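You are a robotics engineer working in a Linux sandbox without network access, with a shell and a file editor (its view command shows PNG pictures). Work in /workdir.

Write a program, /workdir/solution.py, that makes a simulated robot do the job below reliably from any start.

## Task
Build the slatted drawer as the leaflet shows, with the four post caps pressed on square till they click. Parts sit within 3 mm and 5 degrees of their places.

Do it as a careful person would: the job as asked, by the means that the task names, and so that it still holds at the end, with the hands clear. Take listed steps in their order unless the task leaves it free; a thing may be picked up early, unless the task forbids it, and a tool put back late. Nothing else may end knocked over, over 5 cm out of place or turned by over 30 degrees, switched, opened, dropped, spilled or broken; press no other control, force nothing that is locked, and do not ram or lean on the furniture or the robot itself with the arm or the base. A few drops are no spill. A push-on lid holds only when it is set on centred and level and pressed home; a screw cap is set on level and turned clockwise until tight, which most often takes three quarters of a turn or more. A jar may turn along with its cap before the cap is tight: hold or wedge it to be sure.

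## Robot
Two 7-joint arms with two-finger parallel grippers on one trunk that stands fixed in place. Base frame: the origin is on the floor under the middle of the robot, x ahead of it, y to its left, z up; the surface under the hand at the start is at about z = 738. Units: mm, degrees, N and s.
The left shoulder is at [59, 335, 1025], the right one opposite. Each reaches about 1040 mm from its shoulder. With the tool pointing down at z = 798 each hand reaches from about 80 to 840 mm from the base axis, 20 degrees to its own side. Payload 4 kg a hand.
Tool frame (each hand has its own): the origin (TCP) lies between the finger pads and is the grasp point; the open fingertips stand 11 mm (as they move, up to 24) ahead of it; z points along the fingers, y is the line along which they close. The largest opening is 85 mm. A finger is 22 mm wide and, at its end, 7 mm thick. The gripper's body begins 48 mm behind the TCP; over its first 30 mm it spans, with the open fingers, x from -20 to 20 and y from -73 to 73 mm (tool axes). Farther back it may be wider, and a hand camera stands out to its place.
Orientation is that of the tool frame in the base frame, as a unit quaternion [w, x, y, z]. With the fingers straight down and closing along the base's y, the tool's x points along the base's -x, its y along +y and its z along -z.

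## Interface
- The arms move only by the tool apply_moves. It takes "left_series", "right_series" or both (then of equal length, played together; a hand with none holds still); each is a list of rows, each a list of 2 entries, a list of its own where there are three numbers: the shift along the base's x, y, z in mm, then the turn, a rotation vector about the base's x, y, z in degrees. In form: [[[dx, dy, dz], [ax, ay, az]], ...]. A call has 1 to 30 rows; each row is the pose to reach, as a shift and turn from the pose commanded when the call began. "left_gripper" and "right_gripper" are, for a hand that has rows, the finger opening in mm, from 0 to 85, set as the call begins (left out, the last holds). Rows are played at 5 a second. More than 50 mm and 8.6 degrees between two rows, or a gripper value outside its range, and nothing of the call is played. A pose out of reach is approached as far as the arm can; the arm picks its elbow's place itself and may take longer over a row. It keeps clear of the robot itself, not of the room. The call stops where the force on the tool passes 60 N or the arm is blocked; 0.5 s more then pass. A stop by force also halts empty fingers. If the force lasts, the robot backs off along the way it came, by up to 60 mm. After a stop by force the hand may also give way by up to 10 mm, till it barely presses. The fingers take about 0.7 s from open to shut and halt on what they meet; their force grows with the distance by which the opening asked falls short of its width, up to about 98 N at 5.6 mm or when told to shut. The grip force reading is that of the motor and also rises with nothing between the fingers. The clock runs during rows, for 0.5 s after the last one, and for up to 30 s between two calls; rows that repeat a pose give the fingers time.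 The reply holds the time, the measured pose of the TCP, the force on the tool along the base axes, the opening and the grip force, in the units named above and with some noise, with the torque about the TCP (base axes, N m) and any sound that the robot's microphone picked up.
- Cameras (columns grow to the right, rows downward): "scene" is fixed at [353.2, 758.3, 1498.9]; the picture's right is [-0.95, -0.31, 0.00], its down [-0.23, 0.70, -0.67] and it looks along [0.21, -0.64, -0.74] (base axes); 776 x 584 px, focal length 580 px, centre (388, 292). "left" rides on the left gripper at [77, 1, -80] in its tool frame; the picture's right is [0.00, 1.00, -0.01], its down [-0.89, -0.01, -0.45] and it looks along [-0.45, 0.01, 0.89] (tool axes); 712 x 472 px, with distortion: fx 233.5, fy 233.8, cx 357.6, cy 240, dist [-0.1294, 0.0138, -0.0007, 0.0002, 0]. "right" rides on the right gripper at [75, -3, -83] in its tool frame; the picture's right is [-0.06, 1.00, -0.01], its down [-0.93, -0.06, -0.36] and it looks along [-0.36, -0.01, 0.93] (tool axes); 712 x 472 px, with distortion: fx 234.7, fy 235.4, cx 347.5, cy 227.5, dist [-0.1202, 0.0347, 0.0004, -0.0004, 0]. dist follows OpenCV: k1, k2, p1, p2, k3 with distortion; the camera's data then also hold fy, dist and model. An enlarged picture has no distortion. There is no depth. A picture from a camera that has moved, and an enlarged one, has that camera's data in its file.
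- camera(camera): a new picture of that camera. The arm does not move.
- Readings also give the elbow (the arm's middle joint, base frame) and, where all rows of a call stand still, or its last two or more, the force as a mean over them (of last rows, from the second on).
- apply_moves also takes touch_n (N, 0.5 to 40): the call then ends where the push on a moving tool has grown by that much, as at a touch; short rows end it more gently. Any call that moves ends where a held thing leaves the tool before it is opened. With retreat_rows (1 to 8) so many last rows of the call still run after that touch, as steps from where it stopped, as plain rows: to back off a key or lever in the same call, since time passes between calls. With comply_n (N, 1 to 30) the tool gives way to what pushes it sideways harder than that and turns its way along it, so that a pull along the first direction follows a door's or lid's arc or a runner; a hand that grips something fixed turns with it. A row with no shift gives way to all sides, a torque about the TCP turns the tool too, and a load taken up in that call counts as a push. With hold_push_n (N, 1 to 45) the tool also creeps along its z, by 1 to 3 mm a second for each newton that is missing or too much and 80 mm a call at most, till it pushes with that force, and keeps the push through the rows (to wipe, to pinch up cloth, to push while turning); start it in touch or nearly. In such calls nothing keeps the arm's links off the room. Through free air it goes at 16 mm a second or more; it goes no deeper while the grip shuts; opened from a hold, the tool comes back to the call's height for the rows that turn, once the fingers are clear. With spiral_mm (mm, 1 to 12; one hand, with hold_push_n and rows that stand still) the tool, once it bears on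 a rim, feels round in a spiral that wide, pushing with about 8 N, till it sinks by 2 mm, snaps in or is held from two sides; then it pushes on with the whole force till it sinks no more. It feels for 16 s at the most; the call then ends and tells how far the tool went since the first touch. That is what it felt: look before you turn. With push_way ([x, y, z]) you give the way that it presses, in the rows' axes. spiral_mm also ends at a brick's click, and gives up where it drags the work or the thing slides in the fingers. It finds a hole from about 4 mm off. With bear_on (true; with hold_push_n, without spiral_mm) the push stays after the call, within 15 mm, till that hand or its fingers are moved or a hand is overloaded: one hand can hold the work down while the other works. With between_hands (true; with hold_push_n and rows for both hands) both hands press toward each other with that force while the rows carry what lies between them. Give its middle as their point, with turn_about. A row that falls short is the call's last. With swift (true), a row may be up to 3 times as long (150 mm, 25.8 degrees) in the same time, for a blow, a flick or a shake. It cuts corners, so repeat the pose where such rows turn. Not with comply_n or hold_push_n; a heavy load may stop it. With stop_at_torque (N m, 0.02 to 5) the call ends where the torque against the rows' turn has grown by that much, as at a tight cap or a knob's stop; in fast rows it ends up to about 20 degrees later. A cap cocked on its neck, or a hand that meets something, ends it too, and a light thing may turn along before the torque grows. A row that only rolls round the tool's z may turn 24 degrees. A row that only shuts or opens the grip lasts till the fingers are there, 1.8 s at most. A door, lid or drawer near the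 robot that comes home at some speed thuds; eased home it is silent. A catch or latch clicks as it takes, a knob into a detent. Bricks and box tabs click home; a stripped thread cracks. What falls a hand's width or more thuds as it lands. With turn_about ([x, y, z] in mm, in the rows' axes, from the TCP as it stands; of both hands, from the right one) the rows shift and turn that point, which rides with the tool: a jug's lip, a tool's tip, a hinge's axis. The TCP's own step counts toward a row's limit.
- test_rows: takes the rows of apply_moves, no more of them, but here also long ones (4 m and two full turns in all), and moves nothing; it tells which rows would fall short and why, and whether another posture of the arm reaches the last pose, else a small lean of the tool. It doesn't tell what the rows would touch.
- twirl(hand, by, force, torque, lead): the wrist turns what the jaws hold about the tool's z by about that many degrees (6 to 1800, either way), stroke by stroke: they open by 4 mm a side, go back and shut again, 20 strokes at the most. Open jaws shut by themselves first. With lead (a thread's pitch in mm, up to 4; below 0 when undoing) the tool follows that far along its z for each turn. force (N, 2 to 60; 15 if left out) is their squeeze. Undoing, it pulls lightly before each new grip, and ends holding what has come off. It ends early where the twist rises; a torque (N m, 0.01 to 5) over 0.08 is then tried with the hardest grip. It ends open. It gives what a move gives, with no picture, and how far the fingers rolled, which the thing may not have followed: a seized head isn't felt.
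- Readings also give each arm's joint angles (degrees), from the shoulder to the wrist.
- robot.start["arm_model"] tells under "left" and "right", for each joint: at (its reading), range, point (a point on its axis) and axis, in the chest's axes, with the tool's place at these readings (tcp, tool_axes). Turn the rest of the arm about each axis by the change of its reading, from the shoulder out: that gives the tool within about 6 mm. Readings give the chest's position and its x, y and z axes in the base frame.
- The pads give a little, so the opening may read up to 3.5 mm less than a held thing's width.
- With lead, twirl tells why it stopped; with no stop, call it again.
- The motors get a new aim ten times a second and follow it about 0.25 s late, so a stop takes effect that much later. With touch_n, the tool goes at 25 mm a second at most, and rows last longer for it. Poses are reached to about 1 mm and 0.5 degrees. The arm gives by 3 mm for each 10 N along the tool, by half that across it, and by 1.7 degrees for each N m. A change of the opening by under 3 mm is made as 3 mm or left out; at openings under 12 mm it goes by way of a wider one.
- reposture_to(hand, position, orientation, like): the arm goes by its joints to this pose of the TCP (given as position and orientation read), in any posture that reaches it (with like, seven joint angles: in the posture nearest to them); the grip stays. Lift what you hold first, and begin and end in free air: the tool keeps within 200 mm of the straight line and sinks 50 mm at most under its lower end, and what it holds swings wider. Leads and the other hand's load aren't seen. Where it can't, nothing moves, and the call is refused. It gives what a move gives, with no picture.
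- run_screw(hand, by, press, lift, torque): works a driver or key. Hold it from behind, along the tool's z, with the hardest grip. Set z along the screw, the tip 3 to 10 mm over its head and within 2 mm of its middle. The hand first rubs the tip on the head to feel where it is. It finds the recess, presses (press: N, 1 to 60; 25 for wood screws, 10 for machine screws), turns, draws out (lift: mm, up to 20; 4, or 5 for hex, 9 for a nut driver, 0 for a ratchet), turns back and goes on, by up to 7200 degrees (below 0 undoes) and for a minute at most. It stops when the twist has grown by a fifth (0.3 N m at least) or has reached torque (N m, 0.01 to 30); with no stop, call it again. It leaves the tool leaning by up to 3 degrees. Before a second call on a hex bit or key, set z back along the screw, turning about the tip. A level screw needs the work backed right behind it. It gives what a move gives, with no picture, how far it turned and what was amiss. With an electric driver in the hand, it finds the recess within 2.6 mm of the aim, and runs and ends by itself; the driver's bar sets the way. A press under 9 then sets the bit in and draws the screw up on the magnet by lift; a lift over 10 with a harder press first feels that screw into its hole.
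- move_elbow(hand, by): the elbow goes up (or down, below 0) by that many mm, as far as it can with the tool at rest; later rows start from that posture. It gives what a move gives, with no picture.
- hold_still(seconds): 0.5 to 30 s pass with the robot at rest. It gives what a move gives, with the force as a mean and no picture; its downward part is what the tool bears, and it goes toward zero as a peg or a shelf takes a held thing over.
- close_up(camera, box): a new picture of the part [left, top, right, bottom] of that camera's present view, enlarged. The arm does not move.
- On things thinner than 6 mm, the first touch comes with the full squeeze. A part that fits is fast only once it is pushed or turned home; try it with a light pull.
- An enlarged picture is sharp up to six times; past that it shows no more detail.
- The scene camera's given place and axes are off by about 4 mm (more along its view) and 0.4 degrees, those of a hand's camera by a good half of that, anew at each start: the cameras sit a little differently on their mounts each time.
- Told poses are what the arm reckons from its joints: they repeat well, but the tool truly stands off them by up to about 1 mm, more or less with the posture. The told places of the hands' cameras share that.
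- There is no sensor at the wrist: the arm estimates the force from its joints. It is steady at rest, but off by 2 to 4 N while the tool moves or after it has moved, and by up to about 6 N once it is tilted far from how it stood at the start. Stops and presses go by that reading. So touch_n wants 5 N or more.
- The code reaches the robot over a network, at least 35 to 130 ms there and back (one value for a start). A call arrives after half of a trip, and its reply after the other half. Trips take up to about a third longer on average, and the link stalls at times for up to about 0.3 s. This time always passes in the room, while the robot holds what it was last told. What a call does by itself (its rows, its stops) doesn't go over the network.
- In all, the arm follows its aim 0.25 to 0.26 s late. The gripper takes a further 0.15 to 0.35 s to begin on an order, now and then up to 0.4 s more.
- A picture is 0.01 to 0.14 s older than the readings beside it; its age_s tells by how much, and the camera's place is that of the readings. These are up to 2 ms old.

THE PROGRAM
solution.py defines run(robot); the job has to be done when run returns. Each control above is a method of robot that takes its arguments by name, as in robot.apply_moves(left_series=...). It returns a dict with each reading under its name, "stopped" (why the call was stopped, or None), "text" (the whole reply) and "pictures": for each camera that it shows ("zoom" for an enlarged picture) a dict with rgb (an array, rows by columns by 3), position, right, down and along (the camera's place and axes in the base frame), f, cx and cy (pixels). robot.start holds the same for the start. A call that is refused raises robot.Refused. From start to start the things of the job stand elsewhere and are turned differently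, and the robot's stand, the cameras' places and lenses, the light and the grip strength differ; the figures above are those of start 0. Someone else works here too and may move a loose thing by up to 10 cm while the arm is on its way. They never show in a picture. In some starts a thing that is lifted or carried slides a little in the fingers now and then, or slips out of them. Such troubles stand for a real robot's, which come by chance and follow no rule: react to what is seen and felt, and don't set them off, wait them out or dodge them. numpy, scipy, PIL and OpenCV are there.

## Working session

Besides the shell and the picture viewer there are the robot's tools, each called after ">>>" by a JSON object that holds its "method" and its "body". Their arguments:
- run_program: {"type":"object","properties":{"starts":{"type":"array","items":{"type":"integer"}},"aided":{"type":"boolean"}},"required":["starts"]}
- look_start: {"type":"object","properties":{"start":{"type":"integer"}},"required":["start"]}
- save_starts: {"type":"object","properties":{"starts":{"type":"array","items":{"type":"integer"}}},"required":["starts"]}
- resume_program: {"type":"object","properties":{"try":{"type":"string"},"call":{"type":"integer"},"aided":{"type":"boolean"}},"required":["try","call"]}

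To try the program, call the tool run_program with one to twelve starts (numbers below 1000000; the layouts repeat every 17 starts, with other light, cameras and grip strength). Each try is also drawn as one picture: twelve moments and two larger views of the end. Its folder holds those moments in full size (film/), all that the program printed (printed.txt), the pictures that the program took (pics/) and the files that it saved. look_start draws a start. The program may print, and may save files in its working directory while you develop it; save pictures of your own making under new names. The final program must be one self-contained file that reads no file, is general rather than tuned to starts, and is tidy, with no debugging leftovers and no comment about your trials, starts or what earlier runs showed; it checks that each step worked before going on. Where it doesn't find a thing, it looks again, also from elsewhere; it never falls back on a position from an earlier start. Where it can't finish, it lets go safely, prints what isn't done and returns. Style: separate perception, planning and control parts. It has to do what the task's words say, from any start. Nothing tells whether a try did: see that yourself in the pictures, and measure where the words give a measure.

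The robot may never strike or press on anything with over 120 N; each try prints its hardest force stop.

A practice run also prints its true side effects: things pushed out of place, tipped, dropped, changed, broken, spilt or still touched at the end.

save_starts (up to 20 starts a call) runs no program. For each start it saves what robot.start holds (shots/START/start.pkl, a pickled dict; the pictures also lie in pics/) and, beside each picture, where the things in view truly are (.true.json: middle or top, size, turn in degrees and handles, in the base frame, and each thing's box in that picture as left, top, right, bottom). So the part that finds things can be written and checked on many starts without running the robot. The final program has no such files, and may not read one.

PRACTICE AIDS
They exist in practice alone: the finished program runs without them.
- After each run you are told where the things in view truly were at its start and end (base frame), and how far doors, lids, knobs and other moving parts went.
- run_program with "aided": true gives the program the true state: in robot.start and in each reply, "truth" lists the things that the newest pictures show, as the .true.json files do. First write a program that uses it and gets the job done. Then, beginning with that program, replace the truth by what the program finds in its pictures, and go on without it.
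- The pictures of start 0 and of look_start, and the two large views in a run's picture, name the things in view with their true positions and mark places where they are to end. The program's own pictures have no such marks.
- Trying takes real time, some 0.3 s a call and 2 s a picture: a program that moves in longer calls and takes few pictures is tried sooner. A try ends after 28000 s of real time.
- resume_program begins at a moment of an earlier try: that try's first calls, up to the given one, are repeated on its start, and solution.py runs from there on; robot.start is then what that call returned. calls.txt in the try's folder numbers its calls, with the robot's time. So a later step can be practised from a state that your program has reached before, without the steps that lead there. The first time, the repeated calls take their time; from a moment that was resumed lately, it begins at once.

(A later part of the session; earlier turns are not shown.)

```bash
cd /workdir && cat src/g_job.py dev/x1.py
```

```text
# ======================================================================================
# The job
# ======================================================================================

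SURVEY_HEIGHT = 1070.0
SURVEY = [(440, 520), (440, 380), (440, 235), (440, 90), (590, 110), (600, 250), (600, 390), (580, 520)]


class Builder:
    def __init__(self, robot):
        self.robot = robot
        self.hands = [Hand(robot, "left"), Hand(robot, "right")]
        self.scene = Scene()
        self.steps = []
        self.rack_home = None

    # ---- Getting about ----

    def travel(self, hand, goal, opening=None):
        """Takes a hand over everything on the table to `goal`, with the other hand out of the way."""
        for other in self.hands:
            if other is not hand:
                self.park(other)
        self.go(hand, goal, opening)

    def go(self, hand, goal, opening=None):
        scene = self.scene
        hull = Solid.hand(max(hand.gap, opening or 0), hand.load)
        room = room_of(scene.bodies) if scene.bodies else None
        floor = scene.table + 150 * scene.scale
        route = plan_route(hand.arm, hand.aim, goal, hand.joints[6], hull, room, floor)
        hand.follow(route, opening)

    def park(self, hand):
        pose = tool_pose((SURVEY[0][0], hand.arm.sign * SURVEY[0][1], SURVEY_HEIGHT), -90 * hand.arm.sign)
        if difference(hand.aim, pose)[0] > 10:
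            self.go(hand, pose, None if hand.load else 30)
            hand.relax()

    # ---- Looking round ----

    def survey(self):
        views = []
        for hand in self.hands:
            for x, y in SURVEY:
                if (x, y) == SURVEY[0]:
                    self.park(hand)
                else:
                    self.travel(hand, tool_pose((x, hand.arm.sign * y, SURVEY_HEIGHT), -90 * hand.arm.sign))
                views.append(hand.look())
        return views

    def feel_bottom(self):
        """Touches the bottom's top face with shut fingers, and returns its height."""
        bottom = self.scene.bottom
        spots = [bottom.pose @ upright(-35 * np.cos(np.radians(spin)), 0, fingertip(0), spin) @ frame(rotation=FINGERS_DOWN)
                 for spin in (0, 180)]
        hand, pose = min(itertools.product(self.hands, spots), key=lambda pair: pair[0].arm.strain(pair[1]))
        self.travel(hand, raised(pose, 30), 0)
        views = [hand.look()]
        if not hand.feel(raised(pose, -20), 6, 2):
            raise Trouble("the drawer bottom is not where it was seen")
        top = hand.pose[2, 3] - fingertip(0)
        hand.follow([raised(pose, 60)])
        return top, views

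    def calibration_views(self, hand):
        bottom, sign, views = self.scene.bottom, hand.arm.sign, []
        middle = bottom.pose[:3, 3]
        out = unit((middle - hand.arm.shoulder) * (X + Y))
        aside = np.cross(Z, out)
        for height, spin, lean in ((170, -125, -10 * aside), (170, -80, 25 * sign * out - 15 * aside),
                                   (170, 0, -28 * aside), (170, 125, -10 * aside)):
            self.travel(hand, hand.arm.clamp(tool_pose(middle + height * Z, heading(out) + sign * spin, lean)), 30)
            views.append(hand.look(bottom.bounds().corners()))
        return views

    def get_bearings(self):
        scene = self.scene
        for hand in self.hands:
            self.park(hand)
        views = self.survey()
        bottom = find_bottom(views, scene.table, scene.scale, 12, 0.06)
        if bottom is None:
            raise Trouble("the drawer bottom was not found")
        scene.set_bottom(bottom)
        leaflet = find_leaflet(views, scene.table)
        scene.bodies += [leaflet] if leaflet else []
        for hand in self.hands[::-1]:
            views += self.calibration_views(hand)
        top, near = self.feel_bottom()
        if not scene.calibrate(views + near, [hand.mount for hand in self.hands], top):
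            raise Trouble("the drawer bottom could not be measured")
        scene.take_stock(views)
        self.steps = building_steps(scene.bottom)

    # ---- Handling parts ----

    def seize(self, hand, part, grip):
        """Looks closely at a part and grips it."""
        scene = self.scene
        reach_in = part.top() - part.pose[2, 3] - GRIP_FLOOR[part.kind] * scene.scale
        self.travel(hand, hand.arm.clamp(raised(part.pose @ grip.pose, reach_in + LOOK)), grip.opening)
        view = hand.look(Box(part.bounds().pose, part.bounds().half + (30, 45, 0)).corners())
        if not scene.pinpoint(part, [view]):
            raise Trouble(f"a {part.kind} is not where it was seen")
        tool = part.pose @ grip.pose
        hand.follow([raised(tool, reach_in + 5)])
        if hand.feel(tool, 7) and hand.pose[2, 3] > tool[2, 3] + 4:
            raise Trouble(f"the fingers met something over a {part.kind}")
        hand.set_fingers(0)
        DEBUG("  gripped", part.kind, hand.gap, round(grip.width, 1), hand.reading("grasp_force"))
        if not -4 < hand.gap - grip.width < 2:
            raise Trouble(f"the grip on a {part.kind} failed")
        scene.move([part], hand.pose @ inverse(grip.pose) @ inverse(part.pose))
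        offset = carry(inverse(hand.pose), tool[:3, 3]) * (X + Z)
        return part.at(frame(offset) @ inverse(grip.pose))

    def let_go(self, hand, grip, lift):
        hand.load = None
        hand.set_fingers(grip.opening)
        hand.follow([hand.arm.clamp(raised(hand.aim, lift))])

    def measure_load(self, hand, view):
        """Corrects where the held part sits between the fingers."""
        seen = hand.load.at(view.tool @ hand.load.pose)
        pivot = view.tool @ frame((fingertip(hand.gap) - PAD) * Z)
        result = fit([seen], [view], (3, 0.5, 3, 0.3, 3, 0.3), (6, 0, 6, 0, 4, 0), (), pivot)
        DEBUG("  load", seen.kind, round(result.support, 2), TWIST(inverse(pivot) @ result.motion @ pivot), np.round(result.spread, 1), SHOW([view], [seen], result.motion), CHECK(seen))
        if result.support > 0.4:
            hand.load.pose = inverse(view.tool) @ result.motion @ seen.pose

    def insert(self, hand, spot):
        """Lines the held part up over its spot and lowers it all the way in."""
        scene = self.scene
        self.travel(hand, raised(spot.pose, clear_height(spot)) @ inverse(hand.load.pose))
        for attempt in range(3):
            there = hand.load.at(spot.pose).bounds()
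            view = hand.look(np.vstack([carry(hand.pose, hand.load.bounds().corners()),
                                        Box(there.pose, there.half + (45, 45, 0)).corners()]))
            self.measure_load(hand, view)
            if spot.base and not scene.track(spot.base, [view], [hand.load.at(view.tool @ hand.load.pose)]):
                raise Trouble(f"the {spot.base.kind} is not where it was seen")
            seated = spot.pose @ inverse(hand.load.pose)
            hand.follow([raised(seated, clear_height(spot) - HOVER + 5)])
            hand.feel(raised(seated, -4), 8, 3)
            short = hand.pose[2, 3] - seated[2, 3]
            DEBUG("  inserted", spot.kind, "short by", round(short, 1), np.round(hand.pose[:2, 3] - seated[:2, 3], 1), hand.reading("ft_force"))
            hand.check_load()
            if short < 4:
                return
            hand.follow([raised(seated, clear_height(spot))])
        raise Trouble(f"a {spot.kind} does not go in")

    def press(self, hand):
        """Presses straight down, allowing for the arm giving more along the tool than across it."""
        axis = hand.aim[:3, 2]
        way = unit(-Z - axis[2] * axis)
        hand.feel(shifted(hand.aim, 22 * way), 40, 2)
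        DEBUG("  pressed", hand.heard("click"), np.round(hand.pose[:3, 3], 1), hand.reading("ft_force"))

    def transfer(self, way):
        scene, hand, part = self.scene, way.hand, way.part
        DEBUG("TRANSFER", part.kind, hand.side, "tilt", round(angle_between(way.grip.pose[:3, 2], -Z) * np.sign(way.grip.pose[2, 0] + 1e-9)), "cost", round(way.cost, 1), "seat" if way.seat else "stopover", np.round(way.spot.local[:3, 3]))
        hand.load = self.seize(hand, part, way.grip)
        scene.bodies.remove(part)
        hand.feel(raised(hand.aim, clear_height(part.spot)), 25, 5)
        self.insert(hand, way.spot)
        if part.kind == CAP and way.seat:
            self.press(hand)
        part.pose, part.spot = way.spot.pose, way.spot
        scene.bodies.append(part)
        self.let_go(hand, way.grip, 50)
        view = hand.look(Box(part.bounds().pose, part.bounds().half + (30, 45, 0)).corners())
        scene.track(part, [view])
        result = fit([part], [view], (2, 2, 3, 2, 2, 2), None, scene.apart_from([part]))
        DEBUG("  placed", part.kind, round(result.support, 2), TWIST(inverse(part.pose) @ result.motion @ part.pose), CHECK(part))
        if way.seat:
            scene.built[way.seat] = part

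    def slide_rack(self, handle, goal):
        """Slides a rack over the table by a part that stands in it."""
        scene, rack = self.scene, handle.base
        spot = Spot(handle.kind, None, slide_motions(rack.pose, goal)[-1] @ handle.pose, 0)
        way = Planner(scene, self.hands, handle.kind).transfer(handle, spot)
        DEBUG("SLIDE", way.cost, MOTION(goal @ inverse(rack.pose), rack))
        self.seize(way.hand, handle, way.grip)
        start = way.hand.aim
        way.hand.play([motion @ start for motion in slide_motions(rack.pose, goal)], touch_n=14)
        scene.move(scene.group(rack), way.hand.aim @ inverse(start))
        self.let_go(way.hand, way.grip, 50)

    # ---- The leaflet's steps ----

    def prepare(self, kinds):
        """Brings the short slats within reach, and takes the divider out of their way."""
        scene = self.scene
        slats, dividers = self.supply(SHORT), scene.loose(DIVIDER)
        if SHORT in kinds and len(slats) == 4 and dividers and self.rack_home is None:
            place = rack_place(scene, self.hands, dividers[0])
            if place is not None:
                self.rack_home = slats[0].base.pose
                self.slide_rack(slats[0], place)
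        if SHORT in kinds and len(slats) <= 2 and norm(slats[-1].middle() - dividers[0].middle()) < 55:
            planner, divider = Planner(scene, self.hands, DIVIDER), dividers[0]
            slot = max(scene.vacant(slots_of(divider.base, DIVIDER)), key=lambda spot: norm(spot.pose[:3, 3] - divider.middle()))
            self.transfer(min((planner.transfer(divider, spot) for spot in slot.turns(180)), key=lambda way: way.cost))
        if DIVIDER in kinds and self.rack_home is not None:
            self.slide_rack(dividers[0], self.rack_home)
            self.rack_home = None

    def supply(self, kind):
        return sorted(self.scene.loose(kind), key=lambda part: part.pose[0, 3])

    def fill(self, step):
        scene = self.scene
        while seats := [seat for seat in step if seat not in scene.built]:
            kinds = sorted({seat.kind for seat in seats})
            self.prepare(kinds)
            ways = []
            for kind in kinds:
                own = [seat for seat in seats if seat.kind == kind]
                parts = self.supply(kind)[:len(own) if kind == SHORT else None]
                ways += Planner(scene, self.hands, kind).next_transfers(parts, own)
            if not ways:
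                raise Trouble(f"no {kinds[0]} can be taken to its place")
            self.transfer(max(ways, key=lambda way: way.cost))

    def build(self):
        self.get_bearings()
        for step in self.steps:
            self.fill(step)
        for hand in self.hands:
            self.park(hand)


def run(robot):
    Builder(robot).build()

_seen = {}
_insert = Builder.insert
def _aimed(self, hand, spot, first):
    there = hand.load.at(spot.pose).bounds()
    view = hand.look(np.vstack([carry(hand.pose, hand.load.bounds().corners()), Box(there.pose, there.half + (45, 45, 0)).corners()]))
    keep = hand.load.pose; self.measure_load(hand, view); hand.load.pose = keep
    self.scene.track(spot.base, [view], [hand.load.at(view.tool @ hand.load.pose)])
    return spot.pose @ inverse(hand.load.pose)
def seated_look(self, hand, spot):
    view = hand.look(); keep = [(b, b.pose) for b in self.scene.bodies]
    self.scene.track(spot.base, [view], [hand.load.at(view.tool @ hand.load.pose)])
    DEBUG('  SEATED in-hand error', np.round((inverse(hand.pose) @ spot.pose)[:3, 3] - hand.load.pose[:3, 3], 1))
    for b, p in keep: b.pose = p
def insert(self, hand, spot):
    n = _seen[spot.kind] = _seen.get(spot.kind, 0) + 1
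    self.travel(hand, raised(spot.pose, clear_height(spot)) @ inverse(hand.load.pose))
    trials = {POST: [[(1, 0), (-1, 0), (0, 1), (0, -1)], [(2, 0), (-2, 0), (0, 2), (0, -2)], [(3, 0), (0, -3)], []], SHORT: [[(1.2, 0), (-1.2, 0), (0, 1.2), (0, -1.2)], [(0, 2.2), (0, -2.2), (2.4, 0), (-2.4, 0)], [], []],
              LONG: [[(0, 1.2), (0, -1.2)], [(0, 2.5), (2.4, 0)], [], []], DIVIDER: [[], [(0, 1.2), (1.2, 0)]], CAP: [[], [], [], []]}[spot.kind][min(n, 4) - 1]
    for dx, dy in trials + [(0, 0)]:
        seated = _aimed(self, hand, spot, True)
        seated = shifted(seated, dx * unit(seated[:3, 0] * (X + Y)) + dy * seated[:3, 1])
        hand.follow([raised(seated, clear_height(spot) - HOVER + 5)])
        def st(tag):
            d = hand.pose[:3, 3] - seated[:3, 3]
            DEBUG('  TRY', spot.kind, (dx, dy), tag, 'short', round(d[2], 1), np.round(seated[:3, :2].T @ (d * (X + Y)), 1), hand.reading('ft_force'), hand.reading('moment'))
            return d[2] < 4
        hand.feel(raised(seated, -4), 6, 3)
        if not st('6N') and spot.kind != CAP:
            hand.feel(raised(seated, -4), 16 if spot.kind in (POST, DIVIDER) else 9, 2)
            if not st('more'):
                hand.play([hand.aim] * 5, hold_push_n=8, spiral_mm=4, push_way=[0, 0, -1]); hand.aim = hand.pose
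                if not st('spiral'):
                    hand.feel(raised(hand.aim, seated[2, 3] - 4 - hand.aim[2, 3]), 6, 3); st('after')
        if (dx, dy) != (0, 0): hand.follow([raised(hand.aim, seated[2, 3] - hand.aim[2, 3] + clear_height(spot))])
    seated_look(self, hand, spot)
Builder.insert = insert
```

```bash
cd /workdir && cat src/a_geometry.py src/b_models.py src/f_control.py
```

```text
"""Builds the slatted drawer: four posts, two rings of slats, the divider and four caps.

Sections: geometry, models, perception, planning, control, and the job itself.
Lengths are in mm, angles in degrees, forces in N; poses are 4x4 matrices in the base frame.
"""
import itertools
from dataclasses import dataclass, field

import cv2
import numpy as np
from scipy.optimize import linear_sum_assignment
from scipy.spatial.transform import Rotation

# ======================================================================================
# Geometry
# ======================================================================================

X, Y, Z = np.eye(3)
FINGERS_DOWN = np.diag([1.0, -1.0, -1.0])
CORNER_SIGNS = np.array(list(itertools.product((-1, 1), repeat=3)))


def turn(vector):
    return Rotation.from_rotvec(vector, degrees=True).as_matrix()


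def turn_vector(rotation):
    return Rotation.from_matrix(rotation).as_rotvec(degrees=True)


def frame(origin=(0, 0, 0), rotation=None):
    pose = np.eye(4)
    pose[:3, 3] = origin
    if rotation is not None:
        pose[:3, :3] = rotation
    return pose


def upright(x, y, z, yaw=0.0):
    return frame((x, y, z), turn(yaw * Z))


def inverse(pose):
    return frame(-pose[:3, :3].T @ pose[:3, 3], pose[:3, :3].T)


def carry(pose, points):
    return np.asarray(points) @ pose[:3, :3].T + pose[:3, 3]


def shifted(pose, shift):
    return frame(pose[:3, 3] + shift, pose[:3, :3])


def raised(pose, height):
    return shifted(pose, height * Z)


def norm(vectors):
    return np.linalg.norm(vectors, axis=-1)


def unit(vectors):
    return vectors / np.maximum(norm(vectors), 1e-9)[..., None]


def wrap(angle, period=360.0):
    return (angle + period / 2) % period - period / 2


def heading(vector):
    return np.degrees(np.arctan2(vector[1], vector[0]))


def yaw_of(pose):
    return heading(pose[:3, 0])


def angle_between(a, b):
    return np.degrees(np.arctan2(norm(np.cross(a, b)), np.dot(a, b)))


def difference(a, b):
    """Distance and angle between two poses."""
    return norm(a[:3, 3] - b[:3, 3]), norm(turn_vector(a[:3, :3] @ b[:3, :3].T))


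def blend(a, b, share):
    """The pose that lies `share` of the way from `a` to `b`."""
    return frame(a[:3, 3] + share * (b[:3, 3] - a[:3, 3]),
                 turn(share * turn_vector(b[:3, :3] @ a[:3, :3].T)) @ a[:3, :3])


def subdivide(poses, shift, angle):
    """The same path in steps of at most `shift` and `angle`."""
    path = [poses[0]]
    for a, b in zip(poses, poses[1:]):
        count = max(1, int(np.ceil(max(np.divide(difference(a, b), (shift, angle))))))
        path += [blend(a, b, (k + 1) / count) for k in range(count)]
    return path


def lean_and_spin(rotation):
    """Splits a tool orientation into a lean off the vertical (a rotation vector) and a spin."""
    lean = unit(np.cross(-Z, rotation[:, 2])) * angle_between(-Z, rotation[:, 2])
    return lean, heading(turn(-lean) @ rotation[:, 0])


def tool_pose(origin, spin, lean=(0, 0, 0)):
    """A tool pose whose camera side points along `spin`, leant off the vertical by `lean`."""
    return frame(origin, turn(lean) @ turn(spin * Z) @ FINGERS_DOWN)


@dataclass
class Box:
    pose: np.ndarray
    half: np.ndarray

    @staticmethod
    def spanning(xs, ys, zs):
        limits = np.array([xs, ys, zs], float)
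        return Box(frame(limits.mean(axis=1)), np.ptp(limits, axis=1) / 2)

    def placed(self, pose, scale=1.0):
        return Box(pose @ frame(self.pose[:3, 3] * scale, self.pose[:3, :3]), self.half * scale)

    def local(self, points):
        return (points - self.pose[:3, 3]) @ self.pose[:3, :3]

    def distance(self, points):
        """Signed distance of points from the box's surface."""
        beyond = np.abs(self.local(points)) - self.half
        return norm(np.maximum(beyond, 0)) + np.minimum(beyond.max(axis=-1), 0)

    def hides(self, eye, points, margin=0.0):
        """Which of the sight lines from `eye` to `points` pass through the box."""
        start = self.local(eye)
        way = self.local(points) - start + 1e-9
        low, high = (-self.half - margin - start) / way, (self.half + margin - start) / way
        enter, leave = np.minimum(low, high).max(axis=-1), np.maximum(low, high).min(axis=-1)
        return (enter < leave) & (enter < 1) & (leave > 0)

    def corners(self):
        return carry(self.pose, CORNER_SIGNS * self.half)

    def outline(self, spacing):
        """Points along the box's twelve edges."""
        ticks = [np.linspace(-h, h, int(np.ceil(2 * h / spacing)) + 1) for h in self.half]
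        grid = np.stack(np.meshgrid(*ticks), axis=-1).reshape(-1, 3)
        return carry(self.pose, grid[np.isclose(np.abs(grid), self.half).sum(axis=1) >= 2])


# ======================================================================================
# Models: the kit at its nominal size (a start scales all of it by one factor), the gripper
# ======================================================================================

BOTTOM, POST, LONG, SHORT, DIVIDER, CAP = (
    "drawer bottom", "corner post", "long slat", "short slat", "divider", "post cap")
LEAFLET, HOLDER, LONG_RACK, SHORT_RACK = "leaflet", "post holder", "long rack", "short rack"
KIT = {POST: 4, DIVIDER: 1, LONG: 4, SHORT: 4, CAP: 4}
FIXTURE_FOR = {POST: HOLDER, LONG: LONG_RACK, SHORT: SHORT_RACK, DIVIDER: SHORT_RACK}

PLATE = 18.0                # thickness of the bottom and of the post holder
SOCKET = (116.0, 71.0)      # a socket's middle, from the bottom's middle
POST_HEIGHT, TENON, STUD = 92.1, 12.5, 8.0
SLAT_HEIGHT, EAR = 45.15, 4.0
DIVIDER_HEIGHT, TAB = 76.0, 11.0
CAP_HEIGHT = 14.0
RACK_FLOOR, RACK_HEIGHT, RACK_PITCH = 16.0, 28.0, 34.0
HOLDER_FLOOR, HOLDER_PITCH = 6.0, 58.0
LEAFLET_SLOPE = 60.0
REST_HEIGHT = {POST: HOLDER_FLOOR + TENON, DIVIDER: RACK_FLOOR + TAB, LONG: RACK_FLOOR - EAR,
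               SHORT: RACK_FLOOR - EAR, CAP: 0.0}      # of a part's origin, as the kit is laid out


@dataclass
class Edge:
    """A convex edge between two faces, rounded with `radius`."""
    start: np.ndarray
    end: np.ndarray
    normals: tuple
    radius: float


@dataclass
class Shape:
    material: str
    boxes: list
    edges: list = field(default_factory=list)
    symmetry: float = 180.0     # the smallest turn about z that leaves the shape as it is


def rectangle(half_x, half_y, x=0.0, y=0.0):
    return [(x + i * half_x, y + j * half_y) for i, j in ((1, -1), (1, 1), (-1, 1), (-1, -1))]


def rim_edges(outline, level, facing, radius, axes=np.eye(3)):
    """The edges round a flat face, given by its anticlockwise outline (clockwise for a hole)."""
    corners = [np.array([*corner, level]) @ axes for corner in outline]
    return [Edge(a, b, (facing * axes[2], unit(np.cross(b - a, axes[2]))), radius)
            for a, b in zip(corners, corners[1:] + corners[:1])]


def prism_edges(outline, low, high, radius, axes=np.eye(3)):
    under = rim_edges(outline, low, -1, radius, axes)
    over = rim_edges(outline, high, 1, radius, axes)
    sides = [(under[i - 1].normals[1], under[i].normals[1]) for i in range(len(outline))]
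    return under + over + [Edge(a.start, b.start, normals, radius)
                           for a, b, normals in zip(under, over, sides)
                           if np.cross(*normals) @ axes[2] > 0]


def block_shape(material, half_x, half_y, low, high, radius=1.0, symmetry=180.0):
    return Shape(material, [Box.spanning((-half_x, half_x), (-half_y, half_y), (low, high))],
                 prism_edges(rectangle(half_x, half_y), low, high, radius), symmetry)


def board_shape(material, right_half, blocks):
    """An 8 mm board in the x-z plane, from the right half of its outline, bottom to top."""
    outline = right_half + [(-x, z) for x, z in reversed(right_half)]
    return Shape(material, [Box.spanning(xs, (-4, 4), zs) for xs, zs in blocks],
                 prism_edges(outline, -4, 4, 1.0, np.array([X, Z, -Y])))


def slat_shape(length):
    end, neck, top = length / 2, length / 2 - 14, SLAT_HEIGHT
    return board_shape(
        "wood", [(neck, EAR), (neck, 0), (end, 0), (end, top), (neck, top), (neck, top - EAR)],
        [((-end, end), (EAR, top - EAR)), ((neck, end), (0, top)), ((-end, -neck), (0, top))])


def post_shape():
    """Stands on its shoulder at z = 0, with grooves toward +x and +y."""
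    side, floor, lip, tall = 13, 6, 4.4, (0, POST_HEIGHT)
    outline = [(side, -side), (side, -lip), (floor, -lip), (floor, lip), (side, lip), (side, side),
               (lip, side), (lip, floor), (-lip, floor), (-lip, side), (-side, side), (-side, -side)]
    blocks = [((-side, floor), (-side, floor), tall), ((-side, side), (-side, -lip), tall),
              ((-side, -lip), (-side, side), tall), ((lip, side), (lip, side), tall),
              ((-4, 4), (-4, 4), (0, POST_HEIGHT + STUD)), ((-7, 7), (-7, 7), (-TENON, 0))]
    return Shape("red", [Box.spanning(*block) for block in blocks],
                 prism_edges(outline, *tall, 0.9), 360.0)


def bottom_shape():
    """Its top face is at z = 0; the holes show at the foot of their 1 mm chamfers."""
    holes = [rectangle(7.25, 7.25, x, y) for x, y in rectangle(*SOCKET)] + [rectangle(4.3, 40.3)]
    edges = prism_edges(rectangle(130, 85), -PLATE, 0, 1.0)
    for hole in holes:
        edges += rim_edges(hole[::-1], -1, 1, 0.0)
    return Shape("wood", [Box.spanning((-130, 130), (-85, 85), (-PLATE, -1))], edges)


SHAPES = {
    BOTTOM: bottom_shape(),
    POST: post_shape(),
    LONG: slat_shape(216.6),
    SHORT: slat_shape(126.6),
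    DIVIDER: board_shape("green", [(40, -TAB), (40, 0), (64.6, 0), (64.6, DIVIDER_HEIGHT)],
                         [((-64.6, 64.6), (0, DIVIDER_HEIGHT)), ((-40, 40), (-TAB, 10))]),
    CAP: block_shape("black", 15, 15, 0, CAP_HEIGHT, 2.0, 90.0),
    HOLDER: block_shape("wood", 115, 35, 0, PLATE),
    LONG_RACK: block_shape("brown", 37, 2 * RACK_PITCH, 0, RACK_HEIGHT),
    SHORT_RACK: block_shape("brown", 37, 2.5 * RACK_PITCH, 0, RACK_HEIGHT),
    LEAFLET: Shape("white", [Box.spanning((0, 305), (-205, 205), (-120, 0))],
                   rim_edges(rectangle(150, 205, 150), 0, 1, 0.0), 360.0),
}


@dataclass(eq=False)
class Body:
    """A thing at a pose; `spot` is the place in another body where it stands, if any."""
    kind: str
    pose: np.ndarray
    scale: float
    spot: object = None

    @property
    def base(self):
        return self.spot.base if self.spot else None

    @property
    def shape(self):
        return SHAPES[self.kind]

    def at(self, pose):
        return Body(self.kind, pose, self.scale)

    def boxes(self):
        return [box.placed(self.pose, self.scale) for box in self.shape.boxes]

    def bounds(self):
        low = np.min([box.pose[:3, 3] - box.half for box in self.shape.boxes], axis=0)
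        high = np.max([box.pose[:3, 3] + box.half for box in self.shape.boxes], axis=0)
        return Box.spanning(*zip(low, high)).placed(self.pose, self.scale)

    def middle(self):
        return self.bounds().pose[:3, 3]

    def foot(self):
        return self.bounds().corners()[:, 2].min()

    def top(self):
        return self.bounds().corners()[:, 2].max()


@dataclass(eq=False)
class Spot:
    """A place for a part, in the frame of `base`; the last `depth` mm of the way are a fit."""
    kind: str
    base: Body
    local: np.ndarray
    depth: float

    @property
    def pose(self):
        if self.base is None:
            return self.local
        return self.base.pose @ frame(self.local[:3, 3] * self.base.scale, self.local[:3, :3])

    def turns(self, step):
        return [Spot(self.kind, self.base, self.local @ upright(0, 0, 0, yaw), self.depth)
                for yaw in np.arange(0, 360, step)]


def building_steps(bottom):
    """The leaflet's steps, each a list of the seats that it fills."""
    x, y = SOCKET
    corners = [(-x, -y, 0), (x, -y, 90), (x, y, 180), (-x, y, 270)]
    sides = [(LONG, 0, -y, 0), (LONG, 0, y, 0), (SHORT, -x, 0, 90), (SHORT, x, 0, 90)]
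    return [[Spot(POST, bottom, upright(x, y, 0, yaw), TENON) for x, y, yaw in corners],
            *([Spot(kind, bottom, upright(x, y, z, yaw), POST_HEIGHT - z) for kind, x, y, yaw in sides]
              for z in (0, SLAT_HEIGHT)),
            [Spot(DIVIDER, bottom, upright(0, 0, 0, 90), 2 * SLAT_HEIGHT + TAB)],
            [Spot(CAP, bottom, upright(x, y, POST_HEIGHT), STUD) for x, y, _ in corners]]


def slots_of(fixture, kind):
    """The places in the holder or in a rack where a part can stand."""
    if fixture.kind == HOLDER:
        places = [(HOLDER_PITCH * (i - 1.5), 0) for i in range(4)]
    else:
        count = 4 if fixture.kind == LONG_RACK else 5
        places = [(0, RACK_PITCH * (i - (count - 1) / 2)) for i in range(count)]
    return [Spot(kind, fixture, upright(x, y, REST_HEIGHT[kind]), TENON) for x, y in places]


def fingertip(gap):
    """How far the fingertips stand ahead of the TCP at an opening."""
    return 24 - 13 * (np.clip(gap, 0, 85) / 85) ** 2.7


def finger_boxes(gap):
    """Pads, fingers, links and palm in the tool frame."""
    tip, inner = fingertip(gap), gap / 2
    one_side = [(11, (inner, inner + 5), (tip - 38, tip)),
                (8, (inner, inner + 11.5), (tip - 38, tip - 5)),
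                (19, (inner, inner + 32), (tip - 58, tip - 37)),
                (20, (min(inner, 7), max(inner + 31, 55)), (-55, tip - 55))]
    return [Box.spanning((-x, x), side * np.array(ys), zs)
            for x, ys, zs in one_side for side in (1, -1)]


HOUSING_BOXES = [Box.spanning((-20, 20), (-40, 40), (-60, -48)),        # palm
                 Box.spanning((-20, 20), (-72, 72), (-100, -56)),       # knuckles
                 Box.spanning((-38, 38), (-42, 42), (-170, -100)),      # motor
                 Box.spanning((-56, -30), (-17, 17), (-120, -78)),      # connector
                 Box.spanning((62, 106), (-18, 18), (-120, -76)),       # camera
                 Box.spanning((30, 80), (-47, 47), (-162, -138)),       # wrist module
                 Box.spanning((-55, 55), (-55, 55), (-360, -170))]      # wrist


# ======================================================================================
# Control
# ======================================================================================

class Trouble(Exception):
    """Something did not go as planned."""


class Hand:
    """Moves one arm, and remembers the pose that it was last told to take."""

    def __init__(self, robot, side):
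        self.robot, self.side, self.reply = robot, side, robot.start
        self.arm, self.mount = Arm(side, robot.start), Mount()
        self.lens = robot.start["pictures"][side]
        self.camera = inverse(self.pose) @ camera_pose(self.lens)
        self.aim, self.opening = self.pose, 85.0
        self.load = None        # the part that it holds, in the tool frame

    def reading(self, name):
        return self.reply[f"{self.side}_{name}"]

    @property
    def pose(self):
        w, x, y, z = self.reading("orientation")
        return frame(self.reading("position"), Rotation.from_quat([x, y, z, w]).as_matrix())

    @property
    def gap(self):
        return self.reading("finger_gap")

    @property
    def joints(self):
        return np.array(self.reading("joint angles"))

    def heard(self, sound):
        return sound in self.reply["text"]

    def look(self, points=None):
        """An enlarged picture of `points`, or of all that the fingers leave in view."""
        size = np.array(np.shape(self.lens["rgb"])[1::-1])
        low, high = size * (0.085, 0), size * (0.915, 0.83)
        if points is not None:
            local = carry(inverse(self.pose @ self.camera), points)
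            rays = np.clip(local[:, :2] / np.maximum(local[:, 2:], 1), -1.3, 1.3)
            square, (k1, k2) = (rays ** 2).sum(1, keepdims=True), self.lens.get("dist", (0, 0))[:2]
            pixels = (self.lens["cx"], self.lens["cy"]) + self.lens["f"] * rays * (1 + k1 * square + k2 * square ** 2)
            low = np.clip(pixels.min(axis=0) - 20, low, high - 120)
            high = np.clip(pixels.max(axis=0) + 20, low + 120, high)
        reply = self.robot.close_up(camera=self.side, box=[int(edge) for edge in (*low, *high)])
        return View(reply["pictures"]["zoom"], self.mount, self.pose, self.gap)

    def play(self, poses, opening=None, **options):
        """Plays poses as rows. Returns whether the arm was stopped on the way."""
        if opening is not None and opening != self.opening:
            options[f"{self.side}_gripper"] = self.opening = float(opening)
        for some in np.array_split(np.array(poses), (len(poses) + 27) // 28):
            rows = [[(pose[:3, 3] - self.aim[:3, 3]).tolist(),
                     turn_vector(pose[:3, :3] @ self.aim[:3, :3].T).tolist()] for pose in some]
            self.reply = self.robot.apply_moves(**{f"{self.side}_series": rows}, **options)
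            options.pop(f"{self.side}_gripper", None)
            stopped, reached = bool(self.reply["stopped"]), self.pose
            passed = subdivide([self.aim, *some], 0.5, 0.5) if stopped else some[-1:]
            self.aim = min(passed, key=lambda pose: sum(difference(pose, reached)))
            shift, angle = difference(self.aim, reached)
            self.aim = blend(self.aim, reached, 1.0 if shift > 3 or angle > 1.5 else 0.0 if stopped else 0.25)
            if stopped:
                return True
        return False

    def follow(self, poses, opening=None):
        """Goes through free air along poses."""
        stopped = self.play([*pace([self.aim, *poses]), poses[-1]], opening)
        self.check_load()
        shift, angle = difference(self.pose, poses[-1])
        if stopped or shift > 6 or angle > 3:
            raise Trouble(f"the {self.side} hand did not get where it was sent")

    def feel(self, goal, force, stride=4.0):
        """Goes straight toward `goal`, and returns whether a touch ended that."""
        return self.play([*subdivide([self.aim, goal], stride, 2)[1:], goal], touch_n=force)

    def set_fingers(self, opening):
        self.play([self.aim] * 3, opening)

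    def check_load(self):
        if self.load and self.gap < GRIP_WIDTH[self.load.kind] * self.load.scale - 5:
            kind, self.load = self.load.kind, None
            raise Trouble(f"a {kind} slipped out of the {self.side} hand")

    def relax(self):
        """Brings an elbow that has drifted aside back up, in free air."""
        easy = self.arm.posture(self.aim)
        if np.abs(self.joints - easy).max() > 40:
            x, y, z, w = Rotation.from_matrix(self.aim[:3, :3]).as_quat().tolist()
            try:
                self.reply = self.robot.reposture_to(hand=self.side, position=self.aim[:3, 3].tolist(),
                                                     orientation=[w, x, y, z], like=easy.tolist())
            except self.robot.Refused:
                self.reply = self.robot.move_elbow(hand=self.side, by=200)
            self.aim = self.pose
```

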